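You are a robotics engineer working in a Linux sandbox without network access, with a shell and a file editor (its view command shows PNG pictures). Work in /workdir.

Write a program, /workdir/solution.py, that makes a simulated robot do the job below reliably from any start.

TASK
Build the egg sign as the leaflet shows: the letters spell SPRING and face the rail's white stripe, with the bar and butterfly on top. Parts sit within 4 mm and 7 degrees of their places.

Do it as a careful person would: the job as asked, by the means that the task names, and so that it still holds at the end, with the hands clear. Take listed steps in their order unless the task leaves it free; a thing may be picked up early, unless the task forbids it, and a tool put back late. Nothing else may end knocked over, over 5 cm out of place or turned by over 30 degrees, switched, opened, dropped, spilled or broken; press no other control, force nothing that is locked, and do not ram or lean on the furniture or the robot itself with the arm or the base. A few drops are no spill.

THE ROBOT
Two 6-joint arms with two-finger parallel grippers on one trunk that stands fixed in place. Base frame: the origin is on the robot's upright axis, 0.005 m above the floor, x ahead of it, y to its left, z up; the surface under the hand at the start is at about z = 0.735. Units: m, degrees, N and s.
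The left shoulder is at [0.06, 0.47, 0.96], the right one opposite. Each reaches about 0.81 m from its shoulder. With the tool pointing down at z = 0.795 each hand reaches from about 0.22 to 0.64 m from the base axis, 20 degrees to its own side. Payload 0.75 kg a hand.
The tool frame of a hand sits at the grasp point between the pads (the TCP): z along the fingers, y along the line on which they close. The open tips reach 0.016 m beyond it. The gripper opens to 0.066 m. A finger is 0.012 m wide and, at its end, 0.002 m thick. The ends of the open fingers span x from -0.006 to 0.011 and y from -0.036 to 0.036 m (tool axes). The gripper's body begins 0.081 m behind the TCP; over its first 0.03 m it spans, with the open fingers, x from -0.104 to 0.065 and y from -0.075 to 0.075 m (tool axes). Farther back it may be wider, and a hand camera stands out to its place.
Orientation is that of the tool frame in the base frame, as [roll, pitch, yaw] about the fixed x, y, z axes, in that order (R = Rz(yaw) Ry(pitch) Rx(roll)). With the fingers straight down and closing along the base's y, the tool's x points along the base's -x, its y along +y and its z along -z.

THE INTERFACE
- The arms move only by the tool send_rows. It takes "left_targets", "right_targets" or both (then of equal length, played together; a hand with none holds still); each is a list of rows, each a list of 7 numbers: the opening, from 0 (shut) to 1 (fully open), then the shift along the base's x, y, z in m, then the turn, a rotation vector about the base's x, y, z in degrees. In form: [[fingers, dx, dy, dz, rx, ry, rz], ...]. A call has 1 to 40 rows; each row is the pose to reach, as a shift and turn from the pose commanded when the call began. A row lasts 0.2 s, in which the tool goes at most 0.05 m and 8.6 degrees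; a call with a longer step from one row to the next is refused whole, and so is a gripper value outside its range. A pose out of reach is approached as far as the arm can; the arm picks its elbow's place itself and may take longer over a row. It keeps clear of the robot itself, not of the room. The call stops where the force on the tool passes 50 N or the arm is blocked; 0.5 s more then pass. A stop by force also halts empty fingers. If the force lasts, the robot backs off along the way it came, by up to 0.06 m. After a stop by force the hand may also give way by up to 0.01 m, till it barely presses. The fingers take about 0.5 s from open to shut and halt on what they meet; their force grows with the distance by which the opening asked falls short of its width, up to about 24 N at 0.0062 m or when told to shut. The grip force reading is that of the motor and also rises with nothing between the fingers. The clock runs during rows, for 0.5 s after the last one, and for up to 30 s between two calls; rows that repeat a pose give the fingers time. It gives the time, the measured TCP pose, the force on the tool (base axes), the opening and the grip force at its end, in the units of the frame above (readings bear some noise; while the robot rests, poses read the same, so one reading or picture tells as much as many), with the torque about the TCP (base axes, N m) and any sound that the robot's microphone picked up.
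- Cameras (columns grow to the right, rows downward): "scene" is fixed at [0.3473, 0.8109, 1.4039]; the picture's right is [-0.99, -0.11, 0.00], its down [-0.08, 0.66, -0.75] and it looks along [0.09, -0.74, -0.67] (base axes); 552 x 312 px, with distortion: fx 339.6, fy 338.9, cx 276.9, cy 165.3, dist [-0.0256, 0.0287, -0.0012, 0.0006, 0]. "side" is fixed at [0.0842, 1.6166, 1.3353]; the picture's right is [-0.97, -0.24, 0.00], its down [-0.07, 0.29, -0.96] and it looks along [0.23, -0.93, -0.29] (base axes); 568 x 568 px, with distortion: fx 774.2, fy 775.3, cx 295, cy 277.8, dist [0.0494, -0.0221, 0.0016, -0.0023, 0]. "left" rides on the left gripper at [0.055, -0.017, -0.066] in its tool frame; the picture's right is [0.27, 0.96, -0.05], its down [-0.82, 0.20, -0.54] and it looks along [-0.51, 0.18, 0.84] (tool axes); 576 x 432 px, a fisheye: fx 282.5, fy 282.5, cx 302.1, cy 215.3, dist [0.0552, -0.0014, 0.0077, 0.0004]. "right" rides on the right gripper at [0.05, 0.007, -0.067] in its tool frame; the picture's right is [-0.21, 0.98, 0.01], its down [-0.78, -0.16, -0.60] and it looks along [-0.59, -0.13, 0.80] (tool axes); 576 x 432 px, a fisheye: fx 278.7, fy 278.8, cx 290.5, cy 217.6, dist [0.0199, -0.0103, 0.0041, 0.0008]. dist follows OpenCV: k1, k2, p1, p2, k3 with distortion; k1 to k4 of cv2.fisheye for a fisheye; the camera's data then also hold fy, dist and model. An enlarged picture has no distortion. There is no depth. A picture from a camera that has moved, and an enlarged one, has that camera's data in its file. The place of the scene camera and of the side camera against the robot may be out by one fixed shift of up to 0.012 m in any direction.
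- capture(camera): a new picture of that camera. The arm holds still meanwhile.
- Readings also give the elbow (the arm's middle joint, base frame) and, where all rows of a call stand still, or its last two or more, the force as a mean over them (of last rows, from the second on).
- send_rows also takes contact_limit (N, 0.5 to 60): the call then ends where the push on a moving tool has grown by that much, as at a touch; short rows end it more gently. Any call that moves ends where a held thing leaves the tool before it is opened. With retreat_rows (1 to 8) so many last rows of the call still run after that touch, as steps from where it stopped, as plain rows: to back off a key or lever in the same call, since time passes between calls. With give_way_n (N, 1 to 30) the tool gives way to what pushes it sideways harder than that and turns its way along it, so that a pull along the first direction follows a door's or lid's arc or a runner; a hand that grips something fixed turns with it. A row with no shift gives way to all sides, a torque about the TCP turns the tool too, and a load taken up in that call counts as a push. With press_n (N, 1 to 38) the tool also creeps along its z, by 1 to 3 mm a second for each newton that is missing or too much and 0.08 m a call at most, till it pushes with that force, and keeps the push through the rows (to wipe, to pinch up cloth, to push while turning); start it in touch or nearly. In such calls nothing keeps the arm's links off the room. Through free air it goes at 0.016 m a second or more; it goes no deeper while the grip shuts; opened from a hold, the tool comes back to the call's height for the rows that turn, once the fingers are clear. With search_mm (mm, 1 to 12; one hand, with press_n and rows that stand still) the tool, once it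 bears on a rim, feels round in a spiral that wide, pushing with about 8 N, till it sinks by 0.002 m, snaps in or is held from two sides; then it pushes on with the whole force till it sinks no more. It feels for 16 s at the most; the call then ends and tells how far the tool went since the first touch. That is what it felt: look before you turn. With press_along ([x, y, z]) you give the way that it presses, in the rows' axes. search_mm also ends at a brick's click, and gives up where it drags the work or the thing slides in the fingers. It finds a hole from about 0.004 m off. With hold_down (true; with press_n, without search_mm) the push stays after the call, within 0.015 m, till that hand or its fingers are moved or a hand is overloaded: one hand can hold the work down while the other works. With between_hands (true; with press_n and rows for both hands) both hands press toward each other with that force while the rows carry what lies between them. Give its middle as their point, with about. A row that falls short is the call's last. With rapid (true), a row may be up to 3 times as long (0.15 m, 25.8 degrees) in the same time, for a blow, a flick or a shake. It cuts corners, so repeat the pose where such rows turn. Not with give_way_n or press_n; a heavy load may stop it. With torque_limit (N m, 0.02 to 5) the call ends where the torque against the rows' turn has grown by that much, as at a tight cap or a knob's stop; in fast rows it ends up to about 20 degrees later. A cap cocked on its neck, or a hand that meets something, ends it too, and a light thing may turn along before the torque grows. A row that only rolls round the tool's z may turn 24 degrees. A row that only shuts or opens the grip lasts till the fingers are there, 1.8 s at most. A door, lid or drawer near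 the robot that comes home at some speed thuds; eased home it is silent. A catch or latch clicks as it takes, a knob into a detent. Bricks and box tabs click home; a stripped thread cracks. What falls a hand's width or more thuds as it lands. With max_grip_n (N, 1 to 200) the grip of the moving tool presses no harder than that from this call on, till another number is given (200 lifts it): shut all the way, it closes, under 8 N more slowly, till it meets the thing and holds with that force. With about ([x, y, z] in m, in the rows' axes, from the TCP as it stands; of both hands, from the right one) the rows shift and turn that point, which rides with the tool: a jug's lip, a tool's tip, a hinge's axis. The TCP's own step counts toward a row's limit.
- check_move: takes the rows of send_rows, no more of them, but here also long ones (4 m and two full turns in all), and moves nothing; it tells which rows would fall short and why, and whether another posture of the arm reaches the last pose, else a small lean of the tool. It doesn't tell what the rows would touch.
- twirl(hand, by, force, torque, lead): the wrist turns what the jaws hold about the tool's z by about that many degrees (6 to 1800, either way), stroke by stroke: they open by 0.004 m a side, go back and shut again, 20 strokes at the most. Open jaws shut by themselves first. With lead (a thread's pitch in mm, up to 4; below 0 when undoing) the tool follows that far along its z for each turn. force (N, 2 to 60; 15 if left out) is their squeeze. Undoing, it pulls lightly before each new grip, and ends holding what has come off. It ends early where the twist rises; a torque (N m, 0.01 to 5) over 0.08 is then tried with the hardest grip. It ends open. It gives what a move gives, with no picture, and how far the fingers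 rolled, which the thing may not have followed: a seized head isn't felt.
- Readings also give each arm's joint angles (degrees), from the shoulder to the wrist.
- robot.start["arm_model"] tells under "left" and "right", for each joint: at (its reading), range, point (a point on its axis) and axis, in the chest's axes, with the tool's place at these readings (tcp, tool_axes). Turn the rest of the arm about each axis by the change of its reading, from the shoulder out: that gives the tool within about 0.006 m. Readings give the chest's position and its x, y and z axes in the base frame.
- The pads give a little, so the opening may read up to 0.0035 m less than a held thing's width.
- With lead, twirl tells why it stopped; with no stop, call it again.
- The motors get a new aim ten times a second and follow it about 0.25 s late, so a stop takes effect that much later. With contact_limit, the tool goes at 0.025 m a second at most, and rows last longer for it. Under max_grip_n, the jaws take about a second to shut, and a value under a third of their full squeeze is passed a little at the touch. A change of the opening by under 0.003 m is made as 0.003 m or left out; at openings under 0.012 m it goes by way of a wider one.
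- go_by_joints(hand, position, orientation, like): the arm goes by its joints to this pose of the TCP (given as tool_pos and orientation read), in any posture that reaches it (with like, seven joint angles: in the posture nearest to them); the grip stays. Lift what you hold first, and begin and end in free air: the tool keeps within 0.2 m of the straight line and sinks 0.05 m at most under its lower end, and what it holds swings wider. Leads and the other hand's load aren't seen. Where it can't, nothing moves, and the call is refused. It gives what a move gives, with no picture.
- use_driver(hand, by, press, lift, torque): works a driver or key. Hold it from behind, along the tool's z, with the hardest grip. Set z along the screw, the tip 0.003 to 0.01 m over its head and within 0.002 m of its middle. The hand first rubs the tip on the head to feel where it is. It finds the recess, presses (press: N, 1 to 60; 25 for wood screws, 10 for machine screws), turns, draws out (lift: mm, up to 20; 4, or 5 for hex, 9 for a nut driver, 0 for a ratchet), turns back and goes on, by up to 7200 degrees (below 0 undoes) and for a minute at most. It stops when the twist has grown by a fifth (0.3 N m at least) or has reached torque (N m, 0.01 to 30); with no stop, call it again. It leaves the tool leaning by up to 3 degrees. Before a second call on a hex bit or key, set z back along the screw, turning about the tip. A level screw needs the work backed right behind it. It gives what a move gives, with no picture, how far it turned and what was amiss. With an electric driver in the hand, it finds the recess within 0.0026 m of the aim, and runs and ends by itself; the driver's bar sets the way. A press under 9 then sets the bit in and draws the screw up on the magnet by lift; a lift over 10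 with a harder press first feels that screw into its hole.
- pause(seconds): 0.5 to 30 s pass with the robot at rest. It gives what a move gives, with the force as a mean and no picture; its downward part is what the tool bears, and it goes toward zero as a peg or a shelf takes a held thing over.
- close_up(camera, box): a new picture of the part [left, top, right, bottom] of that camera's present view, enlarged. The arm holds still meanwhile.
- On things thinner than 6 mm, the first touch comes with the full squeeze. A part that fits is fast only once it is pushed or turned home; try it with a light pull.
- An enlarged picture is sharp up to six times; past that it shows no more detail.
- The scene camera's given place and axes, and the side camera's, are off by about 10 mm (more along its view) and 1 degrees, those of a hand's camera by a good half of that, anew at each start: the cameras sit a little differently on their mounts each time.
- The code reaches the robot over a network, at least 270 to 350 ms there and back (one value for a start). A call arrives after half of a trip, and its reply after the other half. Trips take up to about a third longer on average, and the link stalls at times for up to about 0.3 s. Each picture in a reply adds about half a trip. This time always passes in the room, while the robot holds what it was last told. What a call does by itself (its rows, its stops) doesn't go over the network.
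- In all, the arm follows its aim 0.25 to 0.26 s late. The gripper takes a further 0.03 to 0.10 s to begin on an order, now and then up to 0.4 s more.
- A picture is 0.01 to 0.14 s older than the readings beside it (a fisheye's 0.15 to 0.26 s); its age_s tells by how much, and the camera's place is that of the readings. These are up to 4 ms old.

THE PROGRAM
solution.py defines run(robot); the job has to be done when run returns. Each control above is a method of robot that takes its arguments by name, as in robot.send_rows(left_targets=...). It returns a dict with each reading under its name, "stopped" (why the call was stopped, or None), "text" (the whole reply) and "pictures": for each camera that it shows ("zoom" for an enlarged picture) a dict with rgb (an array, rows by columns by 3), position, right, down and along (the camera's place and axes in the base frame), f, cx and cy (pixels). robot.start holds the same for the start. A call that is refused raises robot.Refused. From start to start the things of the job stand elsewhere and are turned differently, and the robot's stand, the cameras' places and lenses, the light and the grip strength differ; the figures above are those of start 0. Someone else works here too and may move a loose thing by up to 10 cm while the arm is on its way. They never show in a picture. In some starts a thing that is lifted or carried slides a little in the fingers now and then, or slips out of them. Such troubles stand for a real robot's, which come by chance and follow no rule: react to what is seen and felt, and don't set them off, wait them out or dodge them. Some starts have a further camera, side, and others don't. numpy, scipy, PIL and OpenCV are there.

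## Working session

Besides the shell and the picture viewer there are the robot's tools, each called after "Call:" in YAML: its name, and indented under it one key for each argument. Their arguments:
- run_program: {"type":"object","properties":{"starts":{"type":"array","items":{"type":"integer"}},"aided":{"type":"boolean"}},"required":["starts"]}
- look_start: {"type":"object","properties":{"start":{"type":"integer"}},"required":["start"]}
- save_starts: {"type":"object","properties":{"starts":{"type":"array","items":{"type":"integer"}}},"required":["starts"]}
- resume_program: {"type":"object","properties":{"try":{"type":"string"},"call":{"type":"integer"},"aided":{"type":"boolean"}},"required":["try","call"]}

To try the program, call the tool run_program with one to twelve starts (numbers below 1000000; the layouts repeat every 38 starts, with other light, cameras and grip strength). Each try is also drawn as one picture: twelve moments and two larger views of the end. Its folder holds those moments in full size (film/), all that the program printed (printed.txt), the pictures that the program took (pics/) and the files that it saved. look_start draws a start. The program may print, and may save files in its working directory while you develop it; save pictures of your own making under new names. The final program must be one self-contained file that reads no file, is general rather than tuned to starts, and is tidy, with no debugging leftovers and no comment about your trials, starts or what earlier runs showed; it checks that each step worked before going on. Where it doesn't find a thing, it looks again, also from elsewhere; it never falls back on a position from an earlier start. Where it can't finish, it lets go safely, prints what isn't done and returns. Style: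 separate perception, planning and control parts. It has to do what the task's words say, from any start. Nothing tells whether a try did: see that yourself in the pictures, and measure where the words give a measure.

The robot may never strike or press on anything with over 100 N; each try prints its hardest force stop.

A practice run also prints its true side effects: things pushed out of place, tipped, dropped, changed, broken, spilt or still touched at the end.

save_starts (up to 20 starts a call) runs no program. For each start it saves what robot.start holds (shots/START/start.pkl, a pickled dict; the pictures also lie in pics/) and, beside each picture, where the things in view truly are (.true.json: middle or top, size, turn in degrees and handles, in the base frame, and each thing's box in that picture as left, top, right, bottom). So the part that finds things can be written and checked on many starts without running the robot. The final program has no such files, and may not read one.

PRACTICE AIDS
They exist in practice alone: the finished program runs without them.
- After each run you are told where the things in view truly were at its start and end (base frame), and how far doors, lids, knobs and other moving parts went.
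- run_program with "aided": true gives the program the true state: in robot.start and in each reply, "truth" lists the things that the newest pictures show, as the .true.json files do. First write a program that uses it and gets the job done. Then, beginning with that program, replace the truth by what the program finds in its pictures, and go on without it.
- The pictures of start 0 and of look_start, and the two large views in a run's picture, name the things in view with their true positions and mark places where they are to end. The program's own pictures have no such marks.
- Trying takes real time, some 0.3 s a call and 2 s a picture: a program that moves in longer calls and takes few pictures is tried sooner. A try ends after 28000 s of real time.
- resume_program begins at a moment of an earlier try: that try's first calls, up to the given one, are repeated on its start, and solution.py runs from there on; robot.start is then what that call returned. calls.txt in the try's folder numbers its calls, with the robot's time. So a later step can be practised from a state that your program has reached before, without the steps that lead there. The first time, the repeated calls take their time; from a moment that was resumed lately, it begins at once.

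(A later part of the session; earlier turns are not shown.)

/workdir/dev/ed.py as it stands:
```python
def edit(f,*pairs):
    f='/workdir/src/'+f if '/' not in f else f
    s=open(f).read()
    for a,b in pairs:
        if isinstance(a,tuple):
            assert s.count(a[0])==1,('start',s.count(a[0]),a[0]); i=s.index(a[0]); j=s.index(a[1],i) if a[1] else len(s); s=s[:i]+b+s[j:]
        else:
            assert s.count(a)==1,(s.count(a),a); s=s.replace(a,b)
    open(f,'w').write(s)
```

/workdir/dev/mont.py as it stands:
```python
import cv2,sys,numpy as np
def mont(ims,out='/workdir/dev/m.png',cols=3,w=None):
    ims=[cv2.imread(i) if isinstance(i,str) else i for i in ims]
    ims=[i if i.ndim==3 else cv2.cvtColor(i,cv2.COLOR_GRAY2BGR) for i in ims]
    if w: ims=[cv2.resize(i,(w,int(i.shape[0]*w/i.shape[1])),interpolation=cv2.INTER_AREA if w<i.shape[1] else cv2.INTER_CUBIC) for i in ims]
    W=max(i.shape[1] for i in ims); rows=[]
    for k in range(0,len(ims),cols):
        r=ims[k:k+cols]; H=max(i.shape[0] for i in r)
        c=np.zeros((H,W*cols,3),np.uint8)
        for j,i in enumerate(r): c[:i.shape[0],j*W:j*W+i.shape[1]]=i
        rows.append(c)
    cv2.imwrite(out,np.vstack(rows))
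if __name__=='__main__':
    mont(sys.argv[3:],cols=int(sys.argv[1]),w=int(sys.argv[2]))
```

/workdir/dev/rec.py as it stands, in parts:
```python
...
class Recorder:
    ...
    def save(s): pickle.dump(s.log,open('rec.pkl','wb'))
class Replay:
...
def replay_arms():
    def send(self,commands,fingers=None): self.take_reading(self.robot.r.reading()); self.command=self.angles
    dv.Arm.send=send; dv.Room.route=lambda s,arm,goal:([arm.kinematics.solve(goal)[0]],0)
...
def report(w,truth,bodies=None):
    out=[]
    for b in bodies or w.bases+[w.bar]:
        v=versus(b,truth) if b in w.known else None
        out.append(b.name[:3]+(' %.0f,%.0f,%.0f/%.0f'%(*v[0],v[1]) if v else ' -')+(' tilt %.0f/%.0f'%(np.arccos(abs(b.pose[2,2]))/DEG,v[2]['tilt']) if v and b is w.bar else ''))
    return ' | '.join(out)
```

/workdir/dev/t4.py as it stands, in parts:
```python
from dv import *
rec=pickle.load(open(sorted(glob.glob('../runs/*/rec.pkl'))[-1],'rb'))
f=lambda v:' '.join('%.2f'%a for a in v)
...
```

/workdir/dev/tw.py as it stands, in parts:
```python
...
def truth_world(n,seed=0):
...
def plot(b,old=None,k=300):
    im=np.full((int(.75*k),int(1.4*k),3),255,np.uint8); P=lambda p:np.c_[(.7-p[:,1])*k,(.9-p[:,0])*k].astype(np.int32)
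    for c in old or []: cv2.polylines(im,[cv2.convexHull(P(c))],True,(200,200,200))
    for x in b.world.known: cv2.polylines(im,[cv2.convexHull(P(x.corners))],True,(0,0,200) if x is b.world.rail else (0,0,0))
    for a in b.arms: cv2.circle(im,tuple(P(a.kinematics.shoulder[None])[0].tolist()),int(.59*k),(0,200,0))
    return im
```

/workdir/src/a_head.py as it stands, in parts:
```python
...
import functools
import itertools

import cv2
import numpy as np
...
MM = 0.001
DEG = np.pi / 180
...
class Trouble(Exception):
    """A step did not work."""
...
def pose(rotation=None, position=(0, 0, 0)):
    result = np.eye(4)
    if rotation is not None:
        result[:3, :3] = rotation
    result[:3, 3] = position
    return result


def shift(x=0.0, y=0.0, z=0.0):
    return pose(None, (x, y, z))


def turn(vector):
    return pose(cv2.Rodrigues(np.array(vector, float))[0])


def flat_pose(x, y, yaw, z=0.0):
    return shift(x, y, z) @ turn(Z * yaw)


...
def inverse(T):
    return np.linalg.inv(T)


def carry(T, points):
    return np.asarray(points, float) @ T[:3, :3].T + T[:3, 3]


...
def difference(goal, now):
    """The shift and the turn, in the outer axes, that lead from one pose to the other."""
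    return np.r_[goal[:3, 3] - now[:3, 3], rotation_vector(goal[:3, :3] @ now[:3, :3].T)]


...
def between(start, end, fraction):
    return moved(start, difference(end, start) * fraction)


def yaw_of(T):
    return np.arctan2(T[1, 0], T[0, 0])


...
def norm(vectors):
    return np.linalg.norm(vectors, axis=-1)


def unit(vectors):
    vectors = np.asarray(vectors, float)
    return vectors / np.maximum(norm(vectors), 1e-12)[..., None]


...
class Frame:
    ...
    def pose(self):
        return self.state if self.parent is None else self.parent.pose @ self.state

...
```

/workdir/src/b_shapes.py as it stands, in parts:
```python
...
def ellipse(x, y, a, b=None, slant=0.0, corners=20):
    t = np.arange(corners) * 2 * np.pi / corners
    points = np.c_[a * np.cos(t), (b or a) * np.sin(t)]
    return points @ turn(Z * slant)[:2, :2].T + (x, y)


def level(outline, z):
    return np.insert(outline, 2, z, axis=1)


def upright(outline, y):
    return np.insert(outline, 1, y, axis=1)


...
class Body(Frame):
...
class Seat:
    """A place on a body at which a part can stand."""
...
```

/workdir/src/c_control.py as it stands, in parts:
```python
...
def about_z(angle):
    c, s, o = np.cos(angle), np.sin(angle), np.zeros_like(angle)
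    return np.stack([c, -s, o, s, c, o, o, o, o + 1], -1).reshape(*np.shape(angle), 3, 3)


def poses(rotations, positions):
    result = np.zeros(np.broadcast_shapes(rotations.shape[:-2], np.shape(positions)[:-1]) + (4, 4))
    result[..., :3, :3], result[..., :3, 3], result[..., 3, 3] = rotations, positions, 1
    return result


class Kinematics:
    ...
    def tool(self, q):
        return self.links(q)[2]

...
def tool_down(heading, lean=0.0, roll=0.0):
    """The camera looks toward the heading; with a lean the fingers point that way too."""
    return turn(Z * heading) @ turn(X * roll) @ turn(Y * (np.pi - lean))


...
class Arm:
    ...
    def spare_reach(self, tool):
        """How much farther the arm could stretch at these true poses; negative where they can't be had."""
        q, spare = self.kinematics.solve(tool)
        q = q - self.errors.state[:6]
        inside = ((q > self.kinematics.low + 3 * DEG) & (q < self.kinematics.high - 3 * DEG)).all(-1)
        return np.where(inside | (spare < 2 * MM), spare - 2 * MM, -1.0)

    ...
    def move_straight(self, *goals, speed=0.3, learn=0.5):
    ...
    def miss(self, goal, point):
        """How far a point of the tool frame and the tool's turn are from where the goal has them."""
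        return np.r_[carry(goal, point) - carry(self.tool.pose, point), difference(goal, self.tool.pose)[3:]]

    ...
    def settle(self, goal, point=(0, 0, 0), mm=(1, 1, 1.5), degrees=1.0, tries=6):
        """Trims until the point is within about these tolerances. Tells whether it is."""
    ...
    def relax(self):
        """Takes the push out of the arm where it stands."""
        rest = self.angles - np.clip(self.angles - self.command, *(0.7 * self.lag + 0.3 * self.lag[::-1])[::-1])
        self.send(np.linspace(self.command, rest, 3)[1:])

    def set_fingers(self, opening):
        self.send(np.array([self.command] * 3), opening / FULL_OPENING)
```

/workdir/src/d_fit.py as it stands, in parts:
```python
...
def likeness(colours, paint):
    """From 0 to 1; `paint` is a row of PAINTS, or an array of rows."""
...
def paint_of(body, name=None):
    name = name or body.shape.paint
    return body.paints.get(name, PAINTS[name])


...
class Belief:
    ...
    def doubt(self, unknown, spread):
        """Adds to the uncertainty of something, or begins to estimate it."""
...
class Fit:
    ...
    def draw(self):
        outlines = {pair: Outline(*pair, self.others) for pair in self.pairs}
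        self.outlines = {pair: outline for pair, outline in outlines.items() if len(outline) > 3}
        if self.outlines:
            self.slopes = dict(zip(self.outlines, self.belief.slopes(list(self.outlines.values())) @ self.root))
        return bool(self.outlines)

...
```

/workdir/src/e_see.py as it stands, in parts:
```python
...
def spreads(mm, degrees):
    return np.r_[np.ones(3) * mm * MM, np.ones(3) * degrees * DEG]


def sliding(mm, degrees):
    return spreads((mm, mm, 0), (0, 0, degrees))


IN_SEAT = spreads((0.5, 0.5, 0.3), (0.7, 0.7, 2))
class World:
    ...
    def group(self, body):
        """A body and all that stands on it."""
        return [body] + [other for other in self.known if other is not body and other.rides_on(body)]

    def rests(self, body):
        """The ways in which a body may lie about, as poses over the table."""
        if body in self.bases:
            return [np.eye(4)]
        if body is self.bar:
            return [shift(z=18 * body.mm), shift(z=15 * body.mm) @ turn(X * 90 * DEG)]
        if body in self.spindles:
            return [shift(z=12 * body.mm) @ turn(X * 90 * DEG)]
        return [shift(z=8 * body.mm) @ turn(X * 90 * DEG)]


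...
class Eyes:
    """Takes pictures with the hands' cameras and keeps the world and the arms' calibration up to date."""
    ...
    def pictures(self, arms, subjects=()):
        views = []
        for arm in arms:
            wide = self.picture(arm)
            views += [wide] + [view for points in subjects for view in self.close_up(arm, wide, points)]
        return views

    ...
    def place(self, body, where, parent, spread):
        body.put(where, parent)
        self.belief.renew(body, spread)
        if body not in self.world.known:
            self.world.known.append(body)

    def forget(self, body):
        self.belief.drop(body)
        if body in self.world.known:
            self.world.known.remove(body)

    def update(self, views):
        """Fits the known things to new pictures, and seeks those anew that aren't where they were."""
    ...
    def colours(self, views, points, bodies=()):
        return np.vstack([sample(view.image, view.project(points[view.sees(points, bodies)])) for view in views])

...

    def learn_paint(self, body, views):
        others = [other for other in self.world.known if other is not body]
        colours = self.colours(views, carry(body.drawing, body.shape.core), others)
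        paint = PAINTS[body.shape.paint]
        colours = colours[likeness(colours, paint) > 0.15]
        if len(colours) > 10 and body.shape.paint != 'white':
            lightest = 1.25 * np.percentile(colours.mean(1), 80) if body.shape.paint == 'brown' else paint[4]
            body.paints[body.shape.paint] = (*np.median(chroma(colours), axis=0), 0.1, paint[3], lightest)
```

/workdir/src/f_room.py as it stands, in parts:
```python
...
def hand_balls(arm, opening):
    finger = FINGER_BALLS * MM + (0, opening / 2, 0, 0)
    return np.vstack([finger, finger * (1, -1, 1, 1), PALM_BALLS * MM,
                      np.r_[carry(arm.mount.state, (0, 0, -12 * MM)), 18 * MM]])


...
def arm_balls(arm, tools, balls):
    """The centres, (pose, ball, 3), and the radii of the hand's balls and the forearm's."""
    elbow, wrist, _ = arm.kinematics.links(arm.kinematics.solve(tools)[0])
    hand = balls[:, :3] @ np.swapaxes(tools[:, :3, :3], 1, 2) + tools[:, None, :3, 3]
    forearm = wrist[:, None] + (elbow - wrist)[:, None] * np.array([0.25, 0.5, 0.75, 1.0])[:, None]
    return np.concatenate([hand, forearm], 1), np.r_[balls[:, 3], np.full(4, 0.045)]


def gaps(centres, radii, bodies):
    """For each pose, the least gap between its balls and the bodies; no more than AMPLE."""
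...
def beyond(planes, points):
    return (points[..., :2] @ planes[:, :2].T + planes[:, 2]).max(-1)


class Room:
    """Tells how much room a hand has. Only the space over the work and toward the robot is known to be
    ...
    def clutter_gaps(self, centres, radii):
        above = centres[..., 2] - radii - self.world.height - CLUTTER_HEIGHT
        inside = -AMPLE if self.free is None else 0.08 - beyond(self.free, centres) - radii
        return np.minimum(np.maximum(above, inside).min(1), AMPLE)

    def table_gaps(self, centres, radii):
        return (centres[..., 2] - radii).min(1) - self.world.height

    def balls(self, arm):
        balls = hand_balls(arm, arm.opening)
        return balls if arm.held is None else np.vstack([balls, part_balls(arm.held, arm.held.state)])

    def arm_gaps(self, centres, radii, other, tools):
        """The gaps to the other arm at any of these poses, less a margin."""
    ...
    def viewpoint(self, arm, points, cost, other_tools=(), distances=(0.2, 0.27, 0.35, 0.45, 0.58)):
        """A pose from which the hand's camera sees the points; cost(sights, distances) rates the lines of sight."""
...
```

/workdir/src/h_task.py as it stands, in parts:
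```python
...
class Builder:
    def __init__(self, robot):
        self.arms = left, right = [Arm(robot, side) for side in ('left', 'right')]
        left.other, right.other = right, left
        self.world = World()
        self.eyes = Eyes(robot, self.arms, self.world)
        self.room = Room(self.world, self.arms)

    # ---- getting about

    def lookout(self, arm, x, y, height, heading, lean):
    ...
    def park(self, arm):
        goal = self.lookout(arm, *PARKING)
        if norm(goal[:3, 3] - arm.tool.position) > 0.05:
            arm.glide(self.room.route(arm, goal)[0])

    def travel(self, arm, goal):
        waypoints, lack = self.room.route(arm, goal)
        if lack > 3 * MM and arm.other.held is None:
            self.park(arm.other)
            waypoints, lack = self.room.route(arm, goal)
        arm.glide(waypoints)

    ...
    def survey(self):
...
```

View /workdir/dev/m.png

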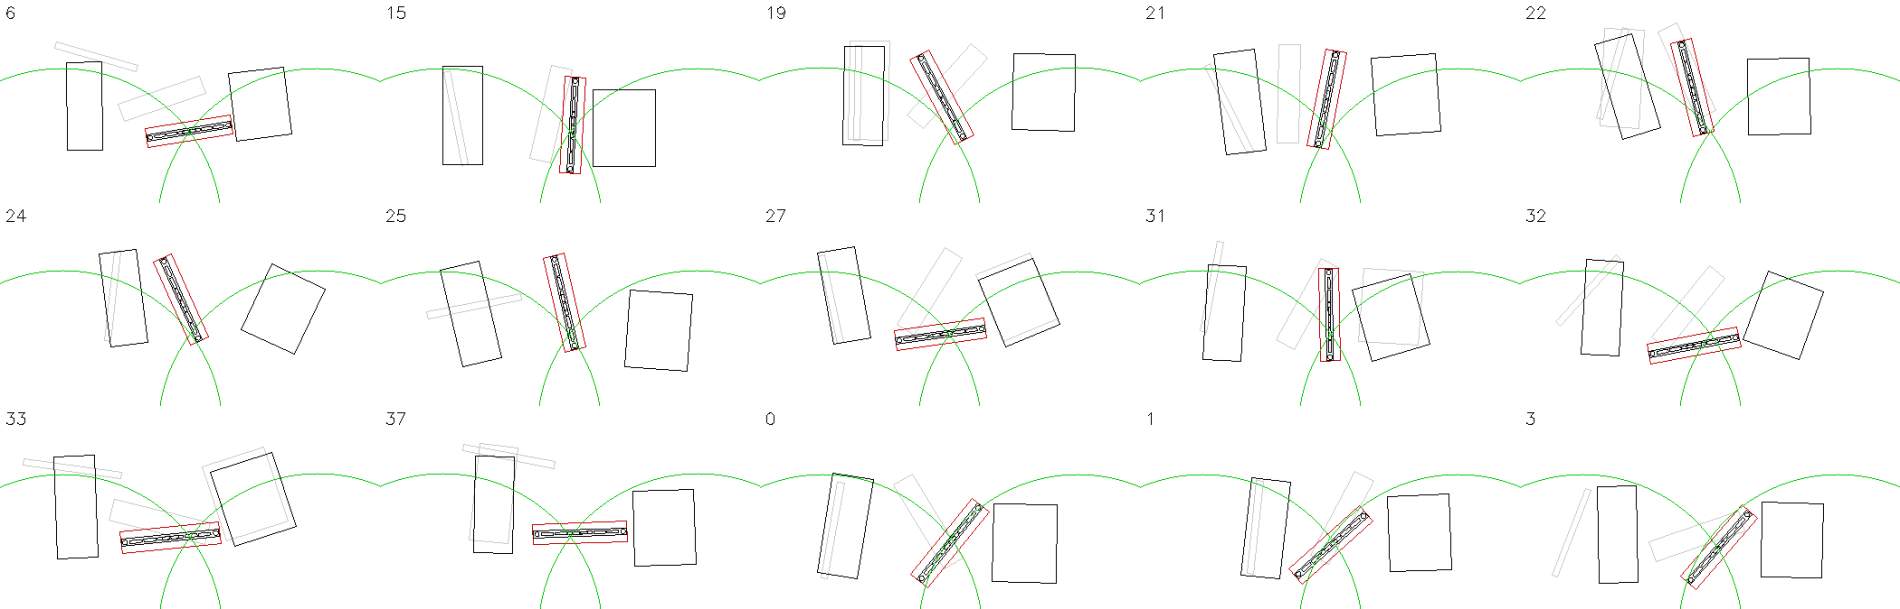

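```bash
cd /workdir; ls runs/011_start33/pics | tail -12; cd dev && python mont.py 4 380 $(ls ../runs/011_start33/pics/*.png | tail -4) $(ls ../runs/011_start79/pics/*.png | tail -4)
```

```text
025_right.json
025_right.png
029_right.json
029_right.png
032_right.json
032_right.png
033_zoom.json
033_zoom.png
036_left.json
036_left.png
037_zoom.json
037_zoom.png
```

View /workdir/dev/m.png

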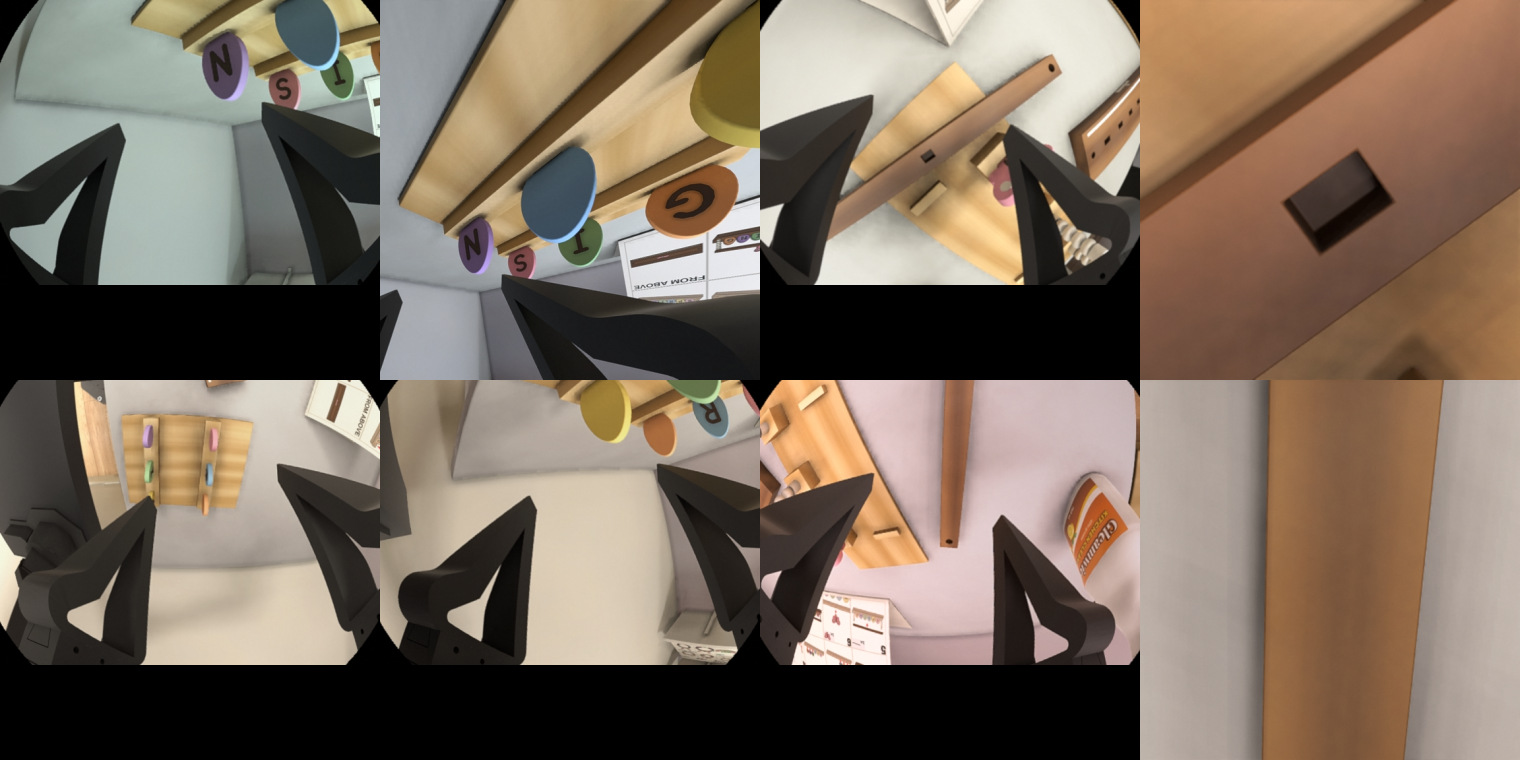

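```bash
cd /workdir && export OMP_NUM_THREADS=1 && cat > src/g_plan.py <<'E'


# ====================================================================== planning: grasps and slides

PAD = np.array([3, 0, 8]) * MM
UNWORKABLE = 10.0
DETOUR = 4.0


class Grasp:
    """A way to hold a body: the tool's pose in the body's frame, the width between the pads, and how awkward it is."""

    def __init__(self, body, point, turned, width, cost=0.0, spare=16 * MM):
        self.pose = shift(*(np.array(point) * body.mm)) @ turned @ shift(*-PAD)
        self.width = width * body.mm
        self.opening = min(self.width + spare, FULL_OPENING)
        self.cost = cost


def pinches(body, point, width, headings, leans, cost=0.0, spare=16 * MM):
    return [Grasp(body, point, tool_down(heading * DEG, lean * DEG), width, cost + ((lean - leans[0]) / 45) ** 2, spare)
            for heading in headings for lean in leans]


def turns(count):
    return np.array([turn(Z * 2 * np.pi * k / count) for k in range(count)])


@dataclass(eq=False)
class Step:
    """A part, the seat where it belongs, how deep it sinks in, how it can be held, the turns that leave it
    alike, and the seats where it can be set down to be taken anew."""
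    part: Body
    seat: Seat
    depth: float
    grasps: list
    alike: np.ndarray
    stops: list


@dataclass(eq=False)
class Transfer:
    """How a step is done: `take` and `put` are the like turns of the part before and after."""
    cost: float
    step: Step
    arm: Arm
    grasp: Grasp
    take: np.ndarray
    put: np.ndarray


def reach_costs(arm, tools, lift=0.0):
    spare = np.minimum(arm.spare_reach(tools), arm.spare_reach(shift(z=lift) @ tools)) if lift else arm.spare_reach(tools)
    return np.where(spare > 6 * MM, (np.maximum(0.03 - spare, 0) / 0.024) ** 2, UNWORKABLE + 150 * (6 * MM - spare))


def room_costs(room):
    return np.where(room > 1 * MM, (np.maximum(0.008 - room, 0) / 0.007) ** 2, UNWORKABLE + 500 * (1 * MM - room))


def rim(body, spacing=0.02):
    """Points round a body's footprint, in its own frame."""
    corners = body.shape.corners[:, :2] * body.mm
    hull = corners[ConvexHull(corners).vertices]
    sides = [np.linspace(a, b, int(norm(b - a) / spacing) + 1, endpoint=False) for a, b in zip(hull, np.roll(hull, -1, 0))]
    return level(np.vstack(sides), 4 * MM)


def carry_each(frames, points):
    return points @ np.swapaxes(frames[..., :3, :3], -1, -2) + frames[..., None, :3, 3]


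def stand_in(body, where):
    return Body(body.name, body.shape, body.scale, where)


class Planner:
    """Chooses arms and grasps, and where to slide the rail so that the arms can reach."""

    def __init__(self, world, room, arms):
        self.world, self.room, self.arms = world, room, arms

    def steps(self):
        """The leaflet's steps, in its order."""
        world = self.world
        rail, bar, butterfly, mm = world.rail, world.bar, world.butterfly, world.rail.mm
        top = RAIL_SIZE[2]
        slots = [Seat(rail, (x, 0, top)) for x in SLOT_XS]
        holes = [Seat(rail, (x, 0, top)) for x in (-HOLE_X, HOLE_X)]
        steps = [Step(egg, slot, 14 * mm, pinches(egg, (0, 0, 38), 8, (0, 180), (10, 0, 20, 30, 40, 50)), turns(1),
                      slots + [Seat(world.letter_board, place) for place in EGG_SEATS])
                 for egg, slot in zip(world.eggs, slots)]
        steps += [Step(spindle, hole, PEG * mm,
                       pinches(spindle, (0, 0, SPINDLE_HEIGHT - 7), 16, [0], (20, 5, 35, 45, 55, 65)), turns(24),
                       holes + [Seat(world.spindle_board, place) for place in SPINDLE_SEATS])
                  for spindle, hole in zip(world.spindles, holes)]
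        steps.append(Step(bar, Seat(rail, (0, 0, top + SPINDLE_HEIGHT + BAR_SIZE[2] / 2)), PEG * mm,
                          [grasp for x in (0, 20, 40) for grasp in pinches(bar, (x, 0, 4), 24, [0], (0, 12, 24), x / 40)],
                          turns(2), []))
        steps.append(Step(butterfly, Seat(bar, (0, 0, BAR_SIZE[2] / 2)), 10 * mm,
                          pinches(butterfly, (0, 0, 25), 8, [0], (10, 0, 20, 30, 40)), turns(2),
                          [Seat(world.spindle_board, BUTTERFLY_SEAT)]))
        return steps

    # ---- grasps

    def hand_costs(self, arm, tools, grasps, obstacles):
        """How tight it is for the hand at poses given as (..., grasp, 4, 4)."""
        costs = np.zeros(tools.shape[:-2])
        openings = np.array([grasp.opening for grasp in grasps])
        for opening in set(openings):
            some = tools[..., openings == opening, :, :]
            centres, radii = arm_balls(arm, some.reshape(-1, 4, 4), hand_balls(arm, opening))
            tips = radii < 4 * MM
            radii = np.where(tips, -3 * MM, radii)
            room = np.minimum(gaps(centres, radii, obstacles), self.room.table_gaps(centres, radii))
            clutter = np.minimum(self.room.clutter_gaps(centres, radii) - 0.03, 0)
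            costs[..., openings == opening] = (room_costs(room) + np.minimum((clutter / 0.04) ** 2, 3)).reshape(some.shape[:-2])
        return costs

    @staticmethod
    def tools(step, where):
        """The tool's poses, (like turn, grasp, 4, 4), with the part at this pose."""
        return where @ step.alike[:, None] @ np.array([grasp.pose for grasp in step.grasps])

    def holding_costs(self, step, where):
        """What it costs to hold the step's part at this pose, as (arm, like turn, grasp)."""
        tools = self.tools(step, where)
        obstacles = [body for body in self.world.known if body is not step.part]
        return np.array([self.hand_costs(arm, tools, step.grasps, obstacles) + reach_costs(arm, tools, step.depth + 8 * MM)
                         for arm in self.arms]) + [grasp.cost / 2 for grasp in step.grasps]

    def transfer(self, step, take, put):
        total = take.min(1) + put.min(1)
        arm, grasp = np.unravel_index(total.argmin(), total.shape)
        return Transfer(total.min(), step, self.arms[arm], step.grasps[grasp],
                        step.alike[take[arm, :, grasp].argmin()], step.alike[put[arm, :, grasp].argmin()])

    def next_transfer(self, step):
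        """The best way to bring a part to its seat, or to a stop from which it can be brought there."""
        take, put = self.holding_costs(step, step.part.pose), self.holding_costs(step, step.seat.pose)
        best = self.transfer(step, take, put)
        for seat, spin in itertools.product(step.stops if best.cost > DETOUR else [], turns(2)):
            if self.world.occupant(seat) in (None, step.part):
                there = self.holding_costs(step, seat.pose @ spin)
                first = self.transfer(replace(step, seat=seat), take, there)
                cost = first.cost + self.transfer(step, there, put).cost + DETOUR
                if cost < best.cost:
                    best = replace(first, cost=cost, put=spin @ first.put)
        return best

    def prospects(self, steps, moves):
        """What each step would cost after each of these moves of the rail, as (step, move)."""
        rail, done, result = self.world.rail, {}, []
        for step in steps:
            goal = Seat(done.get(step.seat.body, step.seat.body), step.seat.place).pose
            sign = [*done.values(), *(body for body in self.world.group(rail) if body is not step.part and body not in done)]
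            tools = self.tools(step, goal)
            take = self.holding_costs(step, step.part.pose).min(1)
            put = np.stack([(self.hand_costs(arm, tools, step.grasps, sign)
                             + reach_costs(arm, moves[:, None, None] @ tools, step.depth + 8 * MM)).min(1)
                            for arm in self.arms], 1) + [grasp.cost / 2 for grasp in step.grasps]
            by_stop = take.min() + put.min((1, 2)) + (DETOUR if step.part in self.world.eggs else np.inf)
            result.append(np.minimum((take + put).min((1, 2)), by_stop))
            done[step.part] = stand_in(step.part, goal)
        return np.array(result)

    # ---- sliding the rail

    def handles(self):
        """The rail is too wide for the gripper, so it is held by the wall between an empty slot and its side."""
        rail = self.world.rail
        width, top = (RAIL_SIZE[1] - SLOT_SIZE[1]) / 2, RAIL_SIZE[2]
        return [grasp for x in SLOT_XS if self.world.occupant(Seat(rail, (x, 0, top))) is None for side in (-1, 1)
                for grasp in pinches(rail, (x, side * (RAIL_SIZE[1] - width) / 2, top + 1), width, (0, 180),
                                     (0, 15, 30, 40), abs(x) / 200, 5 * MM)]

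    def crowding(self, places):
        """How far the rail at these poses would lack room from other things or stand out over the known table."""
        world = self.world
        points = carry_each(places, rim(world.rail))
        lack = np.maximum(beyond(self.room.desk, points).max(-1) - 0.03, beyond(self.room.desk, places[..., :3, 3]) + 0.03)
        for body in world.known:
            if body is not world.rail and body.parent is world.table:
                lack = np.maximum(lack, 0.015 - beyond(ConvexHull(body.corners[:, :2]).equations, points).min(-1))
        return lack

    def slide(self, steps):
        """The rail's best slide for the steps to come, as the arm, the handle and the goal; None if none helps."""
        rail = self.world.rail
        now = rail.pose
        offsets = box(np.arange(-0.32, 0.13, 0.02), np.arange(-0.32, 0.33, 0.02), np.arange(-120, 121, 10) * DEG)

        def places(some, share=1.0):
            return poses(about_z(some[:, 2] * share) @ now[:3, :3], now[:3, 3] + level(some[:, :2] * share, 0))

        at_first = max(self.crowding(now[None])[0], 0)
        for share in np.linspace(1, 0.1, 10):
            offsets = offsets[self.crowding(places(offsets, share)) < 1 * MM + (at_first + 5 * MM) * (share < 1)]
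        handles = self.handles()
        if not len(offsets) or not handles:
            return None
        held = np.array([handle.pose for handle in handles])
        obstacles = [body for body in self.world.known if body is not rail]
        holding = np.array([self.hand_costs(arm, now @ held, handles, obstacles) + reach_costs(arm, now @ held, 0.02)
                            + np.max([reach_costs(arm, places(offsets, share)[:, None] @ held) for share in (0.3, 0.6, 1)], 0)
                            for arm in self.arms]) + [handle.cost for handle in handles]
        possible = holding.min((0, 2)) < UNWORKABLE
        if not possible.any():
            return None
        offsets, holding = offsets[possible], holding[:, possible]
        costs = self.prospects(steps, np.concatenate([places(offsets) @ inverse(now), np.eye(4)[None]])).sum(0)
        gains = costs[-1] - costs[:-1] - holding.min((0, 2)) - 3 * norm(offsets[:, :2]) - 1.5 * np.abs(offsets[:, 2])
        best = gains.argmax()
        arm, handle = np.unravel_index(holding[:, best].argmin(), holding[:, best].shape)
        return (self.arms[arm], handles[handle], places(offsets[best:best + 1])[0]) if gains[best] > 3 else None
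E
python - <<'E'
import sys; sys.path.insert(0,'dev')
from ed import edit
edit('a_head.py',("import itertools\n","import itertools\nfrom dataclasses import dataclass, replace\n"))
edit('e_see.py',("    def rests(self, body):","""    def occupant(self, seat):
        return next((body for body in self.known if body.carrier is seat.body and (body.parent.place == seat.place).all()), None)

    def rests(self, body):"""))
E
cat > dev/t8.py <<'E'
from tw import *
ims=[]
for n in eval(sys.argv[1]):
    b=truth_world(n,int(sys.argv[2]) if len(sys.argv)>2 else 0); p=b.planner; w=b.world; steps=p.steps(); t=time.time(); out=[]; old=[x.corners for x in w.bases+[w.bar]]
    for it in range(3):
        s=p.slide(steps)
        if not s: break
        arm,h,goal=s; d=difference(goal,w.rail.pose); w.rail.put(goal,w.table); out.append('[%s %.1f %.0f,%.0f,%.0f]'%(arm.side[0],h.cost,d[0]*100,d[1]*100,d[5]/DEG))
    for s in steps:
        for it in range(2):
            tr=p.next_transfer(s); out.append(tr.arm.side[0]+'%.0f'%tr.cost+('!!' if tr.cost>=10 else '')+('>' if tr.step is not s else '')); s.part.put(tr.step.seat.pose@tr.put,tr.step.seat)
            if tr.step is s: break
    print(n,*out,'%.0fs'%(time.time()-t),flush=True); im=plot(b,old); cv2.putText(im,str(n),(5,20),0,.6,0); ims.append(im)
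mont(ims,cols=7,w=280)
E
cd dev; (python t8.py "range(19)" > /tmp/a.txt 2>&1 &) ; python t8.py "range(19,38)" > /tmp/b.txt 2>&1; sleep 15; cat /tmp/a.txt /tmp/b.txt
```

```text
0 [l 0.1 -18,-4,60] r0 r0 r0 r0 r0 r0 l0 l0 l0 l0 2s
1 [r 0.1 -8,2,-10] r0 r0 r0 r0 r0 r0 r1 l0 l0 l0 1s
2 [r 0.2 -18,-2,0] r0 r0 r0 r0 r0 r0 l0 l0 l0 l0 2s
3 [l 0.1 -10,-4,0] r0 r0 r0 r0 r0 r0 l0 l0 l0 l0 2s
4 [l 0.5 -20,-6,-40] r0 r0 r0 r0 r0 r0 l0 l0 l0 l0 2s
5 r0 r0 r0 r0 r0 r0 r1 l0 l0 l0 1s
6 [l 0.1 -12,-8,-20] r2 r0 r0 r0 r0 r0 l0 l0 l18!! l0 2s
7 [r 0.1 -2,4,0] r0 r0 r0 r0 r0 r0 r0 l0 l0 l1 2s
8 r0 r0 r0 r0 r0 r0 r0 l0 l0 l0 1s
9 [l 0.2 -12,-2,-50] r0 r0 r0 r0 r0 r0 l0 l0 l0 l0 1s
10 [r 0.2 -14,4,60] r0 r0 r0 r0 r0 r0 l0 l0 l0 l13!! 2s
11 [l 0.1 -6,-4,-20] r0 r0 r0 r0 r0 r0 l0 l0 l0 l0 1s
12 [l 0.1 -2,-10,-40] r0 r0 r0 r0 r0 r0 l0 l0 l0 l0 1s
13 [l 0.2 -10,0,-30] r0 r0 r0 r0 r0 r0 l0 l0 l0 l0 2s
14 [l 0.5 -12,2,-20] r0 r0 r0 r0 r0 r0 l0 l1 l0 l0 2s
15 [l 0.1 -4,-2,40] r0 r0 r0 r0 r4> l0 r4> l0 l0 l0 l0 l0 2s
16 [l 0.1 -6,-6,0] r0 r0 r0 r0 r0 r0 l0 l0 l0 l0 1s
17 [l 0.2 -12,0,0] r0 r0 r0 r0 r0 r0 l0 l0 l1 l0 2s
18 [l 0.1 -8,-8,10] r4> l0 r2 r0 r0 r0 r0 l0 l0 l0 l0 1s
19 [l 0.5 -14,-2,-40] r4> l0 r1 r0 r0 r0 r0 l0 l1 l0 l12!! 2s
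20 [r 0.5 -18,4,80] r0 r0 r0 r0 r0 r0 l0 l0 l0 l0 2s
21 [l 0.1 -12,-12,90] [l 0.1 -2,0,0] r1 r1 r0 r0 r0 r0 l0 l0 l0 l0 2s
22 [r 1.0 -14,-2,40] [l 0.1 -4,0,20] r4> l0 r4> l0 r4> l0 r0 r0 r0 l0 l0 l0 l17!! 2s
23 [l 0.2 -18,-8,-70] r0 r0 r0 r0 r0 r0 l0 l1 l0 l0 2s
24 [r 0.5 -12,-6,50] r0 r0 r0 r0 r0 r1 l0 l0 l0 l0 1s
25 [r 0.5 -18,-2,60] r0 r0 r0 r0 r0 r0 l0 l0 l1 l0 2s
26 [r 0.1 -2,8,-40] r0 r0 r0 r0 r0 r0 r0 l0 l0 l0 1s
27 [l 0.2 -16,-4,-60] r4> l0 r0 r1 r5> r0 r1 r1 l0 l0 l0 l0 2s
28 [l 0.2 -10,-4,10] r0 r0 r0 r0 r0 r0 l1 l0 l0 l0 1s
29 [r 0.1 -2,4,-10] r0 r0 r0 r0 r0 r0 r1 l0 l1 l13!! 1s
30 [r 0.5 -14,-4,90] r0 r0 r0 r0 r0 r0 l0 l0 l0 l0 1s
31 [l 0.2 -16,0,-60] r4> l0 r1 r0 r0 r0 r0 l0 l0 l0 l0 2s
32 [l 0.1 -14,-2,-60] r0 r0 r0 r0 r1 r15!! l0 l0 l0 l0 2s
33 [l 0.1 -2,-2,0] r15!! r0 r0 r29!! l20!! r19!!> l15!! l0 l0 l13!! l0 1s
34 [l 0.1 -10,-2,20] r0 r0 r0 r0 r0 r0 l0 l0 l0 l0 2s
35 [l 0.2 -8,-2,-10] r0 r0 r0 r0 r0 r0 l0 l0 l0 l0 3s
36 [l 0.1 -2,-12,0] l1 r0 r0 r0 r0 r0 l0 l0 l0 l0 1s
37 r0 r0 r0 r0 r0 r0 l0 l1 l24!! l13!! 1s
```

```bash
cd /workdir && export OMP_NUM_THREADS=1 && python - <<'E'
import sys; sys.path.insert(0,'dev')
from ed import edit
edit('e_see.py',("    def learn_paint(self, body, views):",'''    def marked_side(self, body, views):
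        """Whether an egg's letter or the bar's slot is on the side where it is thought to be (1), on the other
        side (-1), or not to be seen from here (0)."""
        if body is self.world.bar:
            normal, mark = Z, box(np.linspace(-6, 6, 9), np.linspace(-4, 4, 7), [BAR_SIZE[2] / 2])
            ground = box((-22, -18, -14, 14, 18, 22), (-6, 0, 6), [BAR_SIZE[2] / 2])
        else:
            normal, mark = -Y, box(np.linspace(-9, 9, 13), [-4.2], np.linspace(11, 37, 17))
            ground = upright(ellipse(0, 24, 14.5, 20), -4.2)
        votes = 0.0
        others = [other for other in self.world.known if other is not body]
        for view, side in itertools.product(views, (1, -1)):
            face = body.drawing * np.r_[np.where(normal == 0, 1, side), 1]
            sight = view.camera.position - body.position
            squareness = unit(sight) @ body.pose[:3, :3] @ normal * side
            detail = squareness * view.focal[0] * MM / norm(sight)
            inner, outer = (self.colours([view], carry(face, points), others) for points in (mark, ground))
            if (squareness > 0.3 and detail > 0.5 and len(inner) > 0.8 * len(mark) and len(outer) > 0.5 * len(ground)
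                    and np.median(likeness(outer / outer.mean() * 0.4, paint_of(body))) > 0.15):
                dark = (inner.mean(1) < 0.62 * np.median(outer.mean(1))).mean()
                votes += side * min(detail, 2) * np.clip((dark - 0.08) / 0.08, -1, 1)
        return np.sign(votes) * (abs(votes) > 1)

    def learn_paint(self, body, views):'''))
edit('h_task.py',("""        self.room = Room(self.world, self.arms)
""","""        self.room = Room(self.world, self.arms)
        self.planner = Planner(self.world, self.room, self.arms)
        self.checked_sides = set()
"""))
s=open('src/h_task.py').read()
s+='''

    # ---- looking

    def watch(self, arm, points, direction, other_tools=(), nearness=1.0):
        """Brings a hand's camera to where it sees the points, about along the direction or against it."""
        goal = self.room.viewpoint(arm, points, lambda sights, distances: 1 - np.abs(sights @ direction) + nearness * distances,
                                   other_tools)
        if goal is None:
            self.park(arm)
        else:
            self.travel(arm, goal)

    def look(self, arms, *subjects):
        views = self.eyes.pictures(arms, subjects)
        lost = self.eyes.update(views)
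        log('look', lost=[body.name for body in lost])
        return views

    def check_sides(self, parts):
        """Finds on which face these eggs have their letter, or the bar its slot."""
        bar = parts[0] is self.world.bar
        arm = min(self.arms, key=lambda arm: norm(parts[0].position - arm.kinematics.shoulder))
        faces = [carry(part.drawing, box((-20, 20), [0], [0] if bar else (8, 42))) for part in parts]
        self.watch(arm, np.vstack(faces), parts[0].pose[:3, 2 if bar else 1])
        views = self.look([arm], np.vstack(faces))
        for part in parts:
            side = self.eyes.marked_side(part, views)
            if side < 0:
                self.eyes.turn_over(part, turn((X if bar else Z) * np.pi))
            if side:
                self.checked_sides.add(part)

    # ---- gripping

    def make_way(self, arm, tools):
        centres, radii = arm_balls(arm, np.array(tools), self.room.balls(arm))
        if self.room.arm_gaps(centres, radii, arm.other, [arm.other.tool.pose]).min() < 0.02:
            self.park(arm.other)

    def grip(self, arm, body, grasp, spin=np.eye(4)):
        def goal(height=0.0):
            return shift(z=height) @ body.pose @ spin @ grasp.pose

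        def surroundings():
            return carry(goal(), PAD + box(*[(-0.025, 0.025)] * 3))

        self.make_way(arm, [goal(), goal(0.1)])
        self.travel(arm, goal(0.06))
        arm.set_fingers(grasp.opening)
        planned = goal()
        self.look([arm])
        if norm(difference(goal(), planned)[:3]) > 0.02:
            raise Trouble('the %s has moved' % body.name)
        arm.move_straight(goal(0.032))
        self.look([arm], surroundings())
        arm.settle(goal(0.030), PAD, (1, 1, 4), 1.5, 2)
        arm.move_straight(goal(0.010), speed=0.2)
        arm.settle(goal(0.010), PAD, (0.8, 0.8, 3), 1.0, 3)
        arm.move_straight(goal(), speed=0.15)
        log('grip', arm=arm, miss=arm.miss(goal(), PAD))
        arm.settle(goal(), PAD, (1.2, 1.2, 2), 1.5, 2)
        arm.set_fingers(0)
        log('shut', arm=arm, width=grasp.width)
        if abs(arm.opening + 0.7 * MM - grasp.width) > 3.5 * MM:
            self.let_go(arm, grasp)
            raise Trouble('the fingers missed the %s' % body.name)

    def let_go(self, arm, grasp):
        arm.relax()
        arm.set_fingers(grasp.opening)
        arm.held = None
        arm.move_straight(shift(z=0.045) @ arm.tool.pose, speed=0.4)

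    def slide_rail(self, arm, handle, goal):
        rail = self.world.rail
        self.grip(arm, rail, handle)
        tools = [between(rail.pose, goal, share) @ handle.pose for share in np.linspace(0.1, 1, 10)]
        self.make_way(arm, tools)
        arm.move_straight(*tools, speed=0.25, learn=0)
        log('slid', arm=arm, miss=arm.miss(tools[-1], PAD))
        end = arm.tool.pose @ inverse(handle.pose)
        self.let_go(arm, handle)
        self.eyes.place(rail, flat_pose(*end[:2, 3], yaw_of(end), self.world.height), self.world.table, sliding(4, 3))
        arm.move_straight(shift(z=0.08) @ arm.tool.pose, speed=0.6)
        arm.set_fingers(FULL_OPENING)
        self.look([arm])

    def take(self, transfer):
        arm, part, grasp = transfer.arm, transfer.step.part, transfer.grasp
        self.grip(arm, part, grasp, transfer.take)
        self.eyes.place(part, arm.tool.pose @ inverse(grasp.pose), arm.tool, spreads(1.5, 2))
        arm.held = part
        start = arm.tool.pose
        arm.move_straight(shift(z=transfer.step.depth + 6 * MM) @ start, speed=0.12, learn=0.2)
        arm.move_straight(shift(z=transfer.step.depth + 45 * MM) @ start, speed=0.4)
        log('lifted', arm=arm)
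        if arm.opening < grasp.width - 4.5 * MM:
            raise Trouble('the %s slipped out' % part.name)

    def put(self, transfer):
        arm, step, part = transfer.arm, transfer.step, transfer.step.part

        def goal(height=0.0):
            return step.seat.pose @ shift(z=height) @ transfer.put @ inverse(part.state)

        def tip():
            return carry(part.state, (0, 0, -step.depth))

        def look(spread):
            self.eyes.belief.doubt(part, spread)
            self.look(self.arms, np.vstack([part.corners, carry(step.seat.pose, box(*[(-0.015, 0.015)] * 2, [0]))]))

        above = step.depth + 45 * MM
        spot = carry(step.seat.pose, box((-0.012, 0.012), [0], (1 * MM, step.depth + 0.015)))
        self.watch(arm.other, spot, goal()[:3, 1], [goal(), goal(above + 0.05)])
        self.travel(arm, goal(above))
        look(spreads(1, 2))
        arm.move_straight(goal(step.depth + 4 * MM))
        look(spreads(0.3, 0.5))
        arm.settle(goal(step.depth + 3 * MM), tip(), (0.6, 0.6, 1.5), 1.0)
        log('hover', arm=arm, miss=arm.miss(goal(step.depth + 3 * MM), tip()))
        arm.move_straight(goal(step.depth - 6 * MM), speed=0.08, learn=0)
        log('enter', arm=arm, miss=arm.miss(goal(step.depth - 6 * MM), tip()))
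        arm.move_straight(goal(-2 * MM), speed=0.1, learn=0)
        log('home', arm=arm, miss=arm.miss(goal(), tip()))
        look(spreads(1, 2))
        log('seen', arm=arm, miss=arm.miss(goal(), tip()))
        self.let_go(arm, transfer.grasp)
        self.eyes.place(part, step.seat.pose @ transfer.put, step.seat, IN_SEAT)
        look(spreads(0, 0))
'''
open('src/h_task.py','w').write(s)
edit('e_see.py',("    def forget(self, body):",'''    def turn_over(self, body, half_turn):
        """Corrects which way round a body of even outline is thought to be."""
        body.state = body.state @ half_turn
        signs = np.ones(len(self.belief.covariance))
        signs[self.belief.places()[body]] = np.tile(half_turn.diagonal()[:3].round(), 2)
        self.belief.covariance = self.belief.covariance * np.outer(signs, signs)

    def forget(self, body):'''))
s=open('dev/rec.py').read()
s+='''
STATE={}
def log(what,arm=None,miss=None,**k):
    r=STATE['r']; o=[what]
    if what=='look' and not k['lost']: return
    if miss is not None: o.append('%.1f,%.1f,%.1f/%.1f,%.1f,%.1f'%(*miss[:3]/MM,*miss[3:]/DEG))
    if arm: o.append('op%.1f F%.0f,%.0f,%.0f'%(arm.opening/MM,*r.last[arm.side+'_force']))
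    o+=['%s=%s'%(a,'%.4g'%b if isinstance(b,float) else b) for a,b in k.items()]
    with open('log.txt','a') as f: print('#%d'%r.n,*o,file=f)
dv.log=log
'''
open('dev/rec.py','w').write(s)
E
cat > solution.py <<'E'
import sys; sys.path.insert(0,'/workdir/dev')
from rec import *
def run(robot):
    r=Recorder(robot); STATE['r']=r; b=Builder(r); t=time.time(); w=b.world
    try:
        b.survey(); log(report(b.world,r.truth))
        b.check_sides(w.eggs); log(report(b.world,r.truth,w.eggs),n=len(b.checked_sides))
        steps=b.planner.steps()
        s=b.planner.slide(steps)
        if s: b.slide_rail(*s); log('rail',miss=difference(s[2],w.rail.pose)); log(report(b.world,r.truth))
        for step in steps[:3]+steps[6:7]:
            tr=b.planner.next_transfer(step); log('== '+step.part.name,side=tr.arm.side,cost=tr.cost)
            b.take(tr); b.put(tr); log(report(b.world,r.truth,[w.rail,step.part]))
    except Trouble as e: print(e)
    except Exception: traceback.print_exc()
    r.save(); print(round(time.time()-t),round(time.process_time()))
E
```

```text
(no output)
```

Call:
run_program:
  starts: [0]
  aided: true

```text
start 0: the program ran to its end; ended at 105 s after 38 calls; force stops 0; side effects: none; picture: runs/012_start0/film.png
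truly, at the start (base frame, m): slotted sign rail middle [0.473, 0.08, 0.749], turned -149.0 degrees; top bar middle [0.44, 0.433, 0.759], turned 170.0 degrees; wooden butterfly middle [0.534, 0.336, 0.788], turned -99.0 degrees; beaded spindle middle [0.334, 0.367, 0.815], turned -84.0 degrees; beaded spindle middle [0.429, 0.352, 0.815], turned 118.0 degrees; letter egg middle [0.447, -0.198, 0.783], turned -91.0 degrees; letter egg middle [0.319, -0.195, 0.783], turned -96.0 degrees; letter egg middle [0.316, -0.352, 0.783], turned -91.0 degrees; letter egg middle [0.445, -0.277, 0.783], turned -91.0 degrees; letter egg middle [0.317, -0.274, 0.783], turned 89.0 degrees; letter egg middle [0.443, -0.356, 0.783], turned 89.0 degrees; letter board middle [0.392, -0.276, 0.748], turned -91.0 degrees; spindle board middle [0.456, 0.386, 0.751], turned -99.0 degrees; spray bottle middle [0.668, -0.303, 0.87], turned -35.0 degrees
truly, at the end (base frame, m): slotted sign rail middle [0.473, 0.08, 0.749], turned -149.0 degrees; top bar middle [0.44, 0.433, 0.759], turned 170.0 degrees; wooden butterfly middle [0.534, 0.336, 0.788], turned -99.0 degrees; beaded spindle middle [0.334, 0.367, 0.815], turned -84.0 degrees; beaded spindle middle [0.429, 0.352, 0.815], turned 118.0 degrees; letter egg middle [0.447, -0.198, 0.783], turned -91.0 degrees; letter egg middle [0.319, -0.195, 0.783], turned -96.0 degrees; letter egg middle [0.316, -0.352, 0.783], turned -91.0 degrees; letter egg middle [0.445, -0.277, 0.783], turned -91.0 degrees; letter egg middle [0.317, -0.274, 0.783], turned 89.0 degrees; letter egg middle [0.443, -0.356, 0.783], turned 89.0 degrees; letter board middle [0.392, -0.276, 0.748], turned -91.0 degrees; spindle board middle [0.456, 0.386, 0.751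], turned -99.0 degrees
not found: letter board, spindle board, egg S, egg P, egg R, egg I, egg N, egg G, spindle 1, spindle 2, butterfly, bar
81 26
```

```bash
cd /workdir && export OMP_NUM_THREADS=1 && cd dev && cat > t9.py <<'E'
from rec import *
replay_arms(); r=Recorder(Replay(sys.argv[1]+'/rec.pkl')); STATE['r']=r; b=Builder(r); w=b.world
V=[]; op=dv.Eyes.picture
def pic(s,arm): v=op(s,arm); V.append(v); return v
dv.Eyes.picture=pic
oa=dv.Fit.agreement
def ag(s,bodies): x=oa(s,bodies); print(bodies[0].name[:3],'%.2f %d'%x,end='; '); return x
dv.Fit.agreement=ag
try: b.survey()
except Exception as e: print(e)
print(report(w,r.truth),w.scale.state,w.height,[(a.errors.state/DEG).round(1) for a in b.arms])
mont([draw(v,w.known+v.covers[:2]) for v in V[:8]],cols=4,w=400)
E
python t9.py ../runs/012_start0
```

```text
rai 0.64 90; rai 1.00 96; rai 0.15 82; rai 0.11 98; rai 0.56 117; rai 0.50 119; rai 0.27 84; rai 0.21 71; rai 0.77 123; rai 0.70 64; rai 0.39 80; rai 0.37 112; rai 0.29 114; rai 0.75 76; rai 1.00 96; rai 0.39 109; rai 0.61 122; rai 0.07 83; rai 0.24 87; rai 0.53 72; rai 0.53 72; rai 0.60 78; rai 0.53 47; rai 0.64 53; rai 0.39 93; rai 0.45 87; rai 0.87 79; rai 0.39 70; rai 0.45 75; rai 0.55 76; rai 0.45 62; rai 0.40 65; rai 0.11 130; rai 0.19 130; rai 0.50 76; rai 0.50 72; rai 0.00 0; let 0.51 279; let 0.43 288; spi 0.40 286; spi 0.38 308; spi 0.08 295; spi 0.08 296; spi 0.17 299; spi 0.14 320; spi 0.31 238; spi 0.31 259; bar 0.28 80; bar 0.29 78; bar 0.46 74; bar 0.40 65; bar 0.32 87; bar 0.31 88; bar 0.33 88; bar 0.27 81; rai 0.17 65; rai 0.76 63; rai 1.00 59; rai 0.48 104; rai 0.39 98; rai 0.41 91; rai 0.54 89; rai 0.42 80; rai 0.24 72; rai 0.28 87; rai 0.70 104; rai 1.00 100; rai 0.39 80; rai 0.85 88; rai 0.48 113; rai 0.65 113; rai 0.00 69; rai 0.21 106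; rai 0.60 78; rai 0.81 89; rai 0.09 67; rai 0.24 71; rai 0.20 149; rai 0.30 130; rai 0.08 65; rai 0.21 75; rai 0.16 38; rai 0.15 86; rai 0.62 84; rai 0.74 85; rai 0.45 83; rai 0.52 86; rai 0.36 66; rai 0.45 62; rai 0.00 0; rai 0.05 38; let 0.31 494; let 0.33 501; spi 0.30 501; spi 0.24 537; spi 0.10 516; spi 0.09 511; spi 0.16 428; spi 0.17 460; spi 0.21 531; spi 0.22 569; bar 0.20 417; bar 0.29 465; bar 0.34 191; bar 0.33 193; bar 0.18 355; bar 0.19 351; not found: letter board, spindle board, egg S, egg P, egg R, egg I, egg N, egg G, spindle 1, spindle 2, butterfly, bar
rai 3,38,-14/-7 | let - | spi - | bar - [1.119] 0.7201535260929993 [array([ 2.6, -0.8, -0.5,  3.8,  1.9,  3.6, -0. ,  0.3, -0.1, -0. ,  0. ,  0. ]), array([ 0. , -0.4, -0.2,  0.7,  0.7,  6.9,  0. , -0.1, -0. ,  0. ,  0. ,  0. ])]
```

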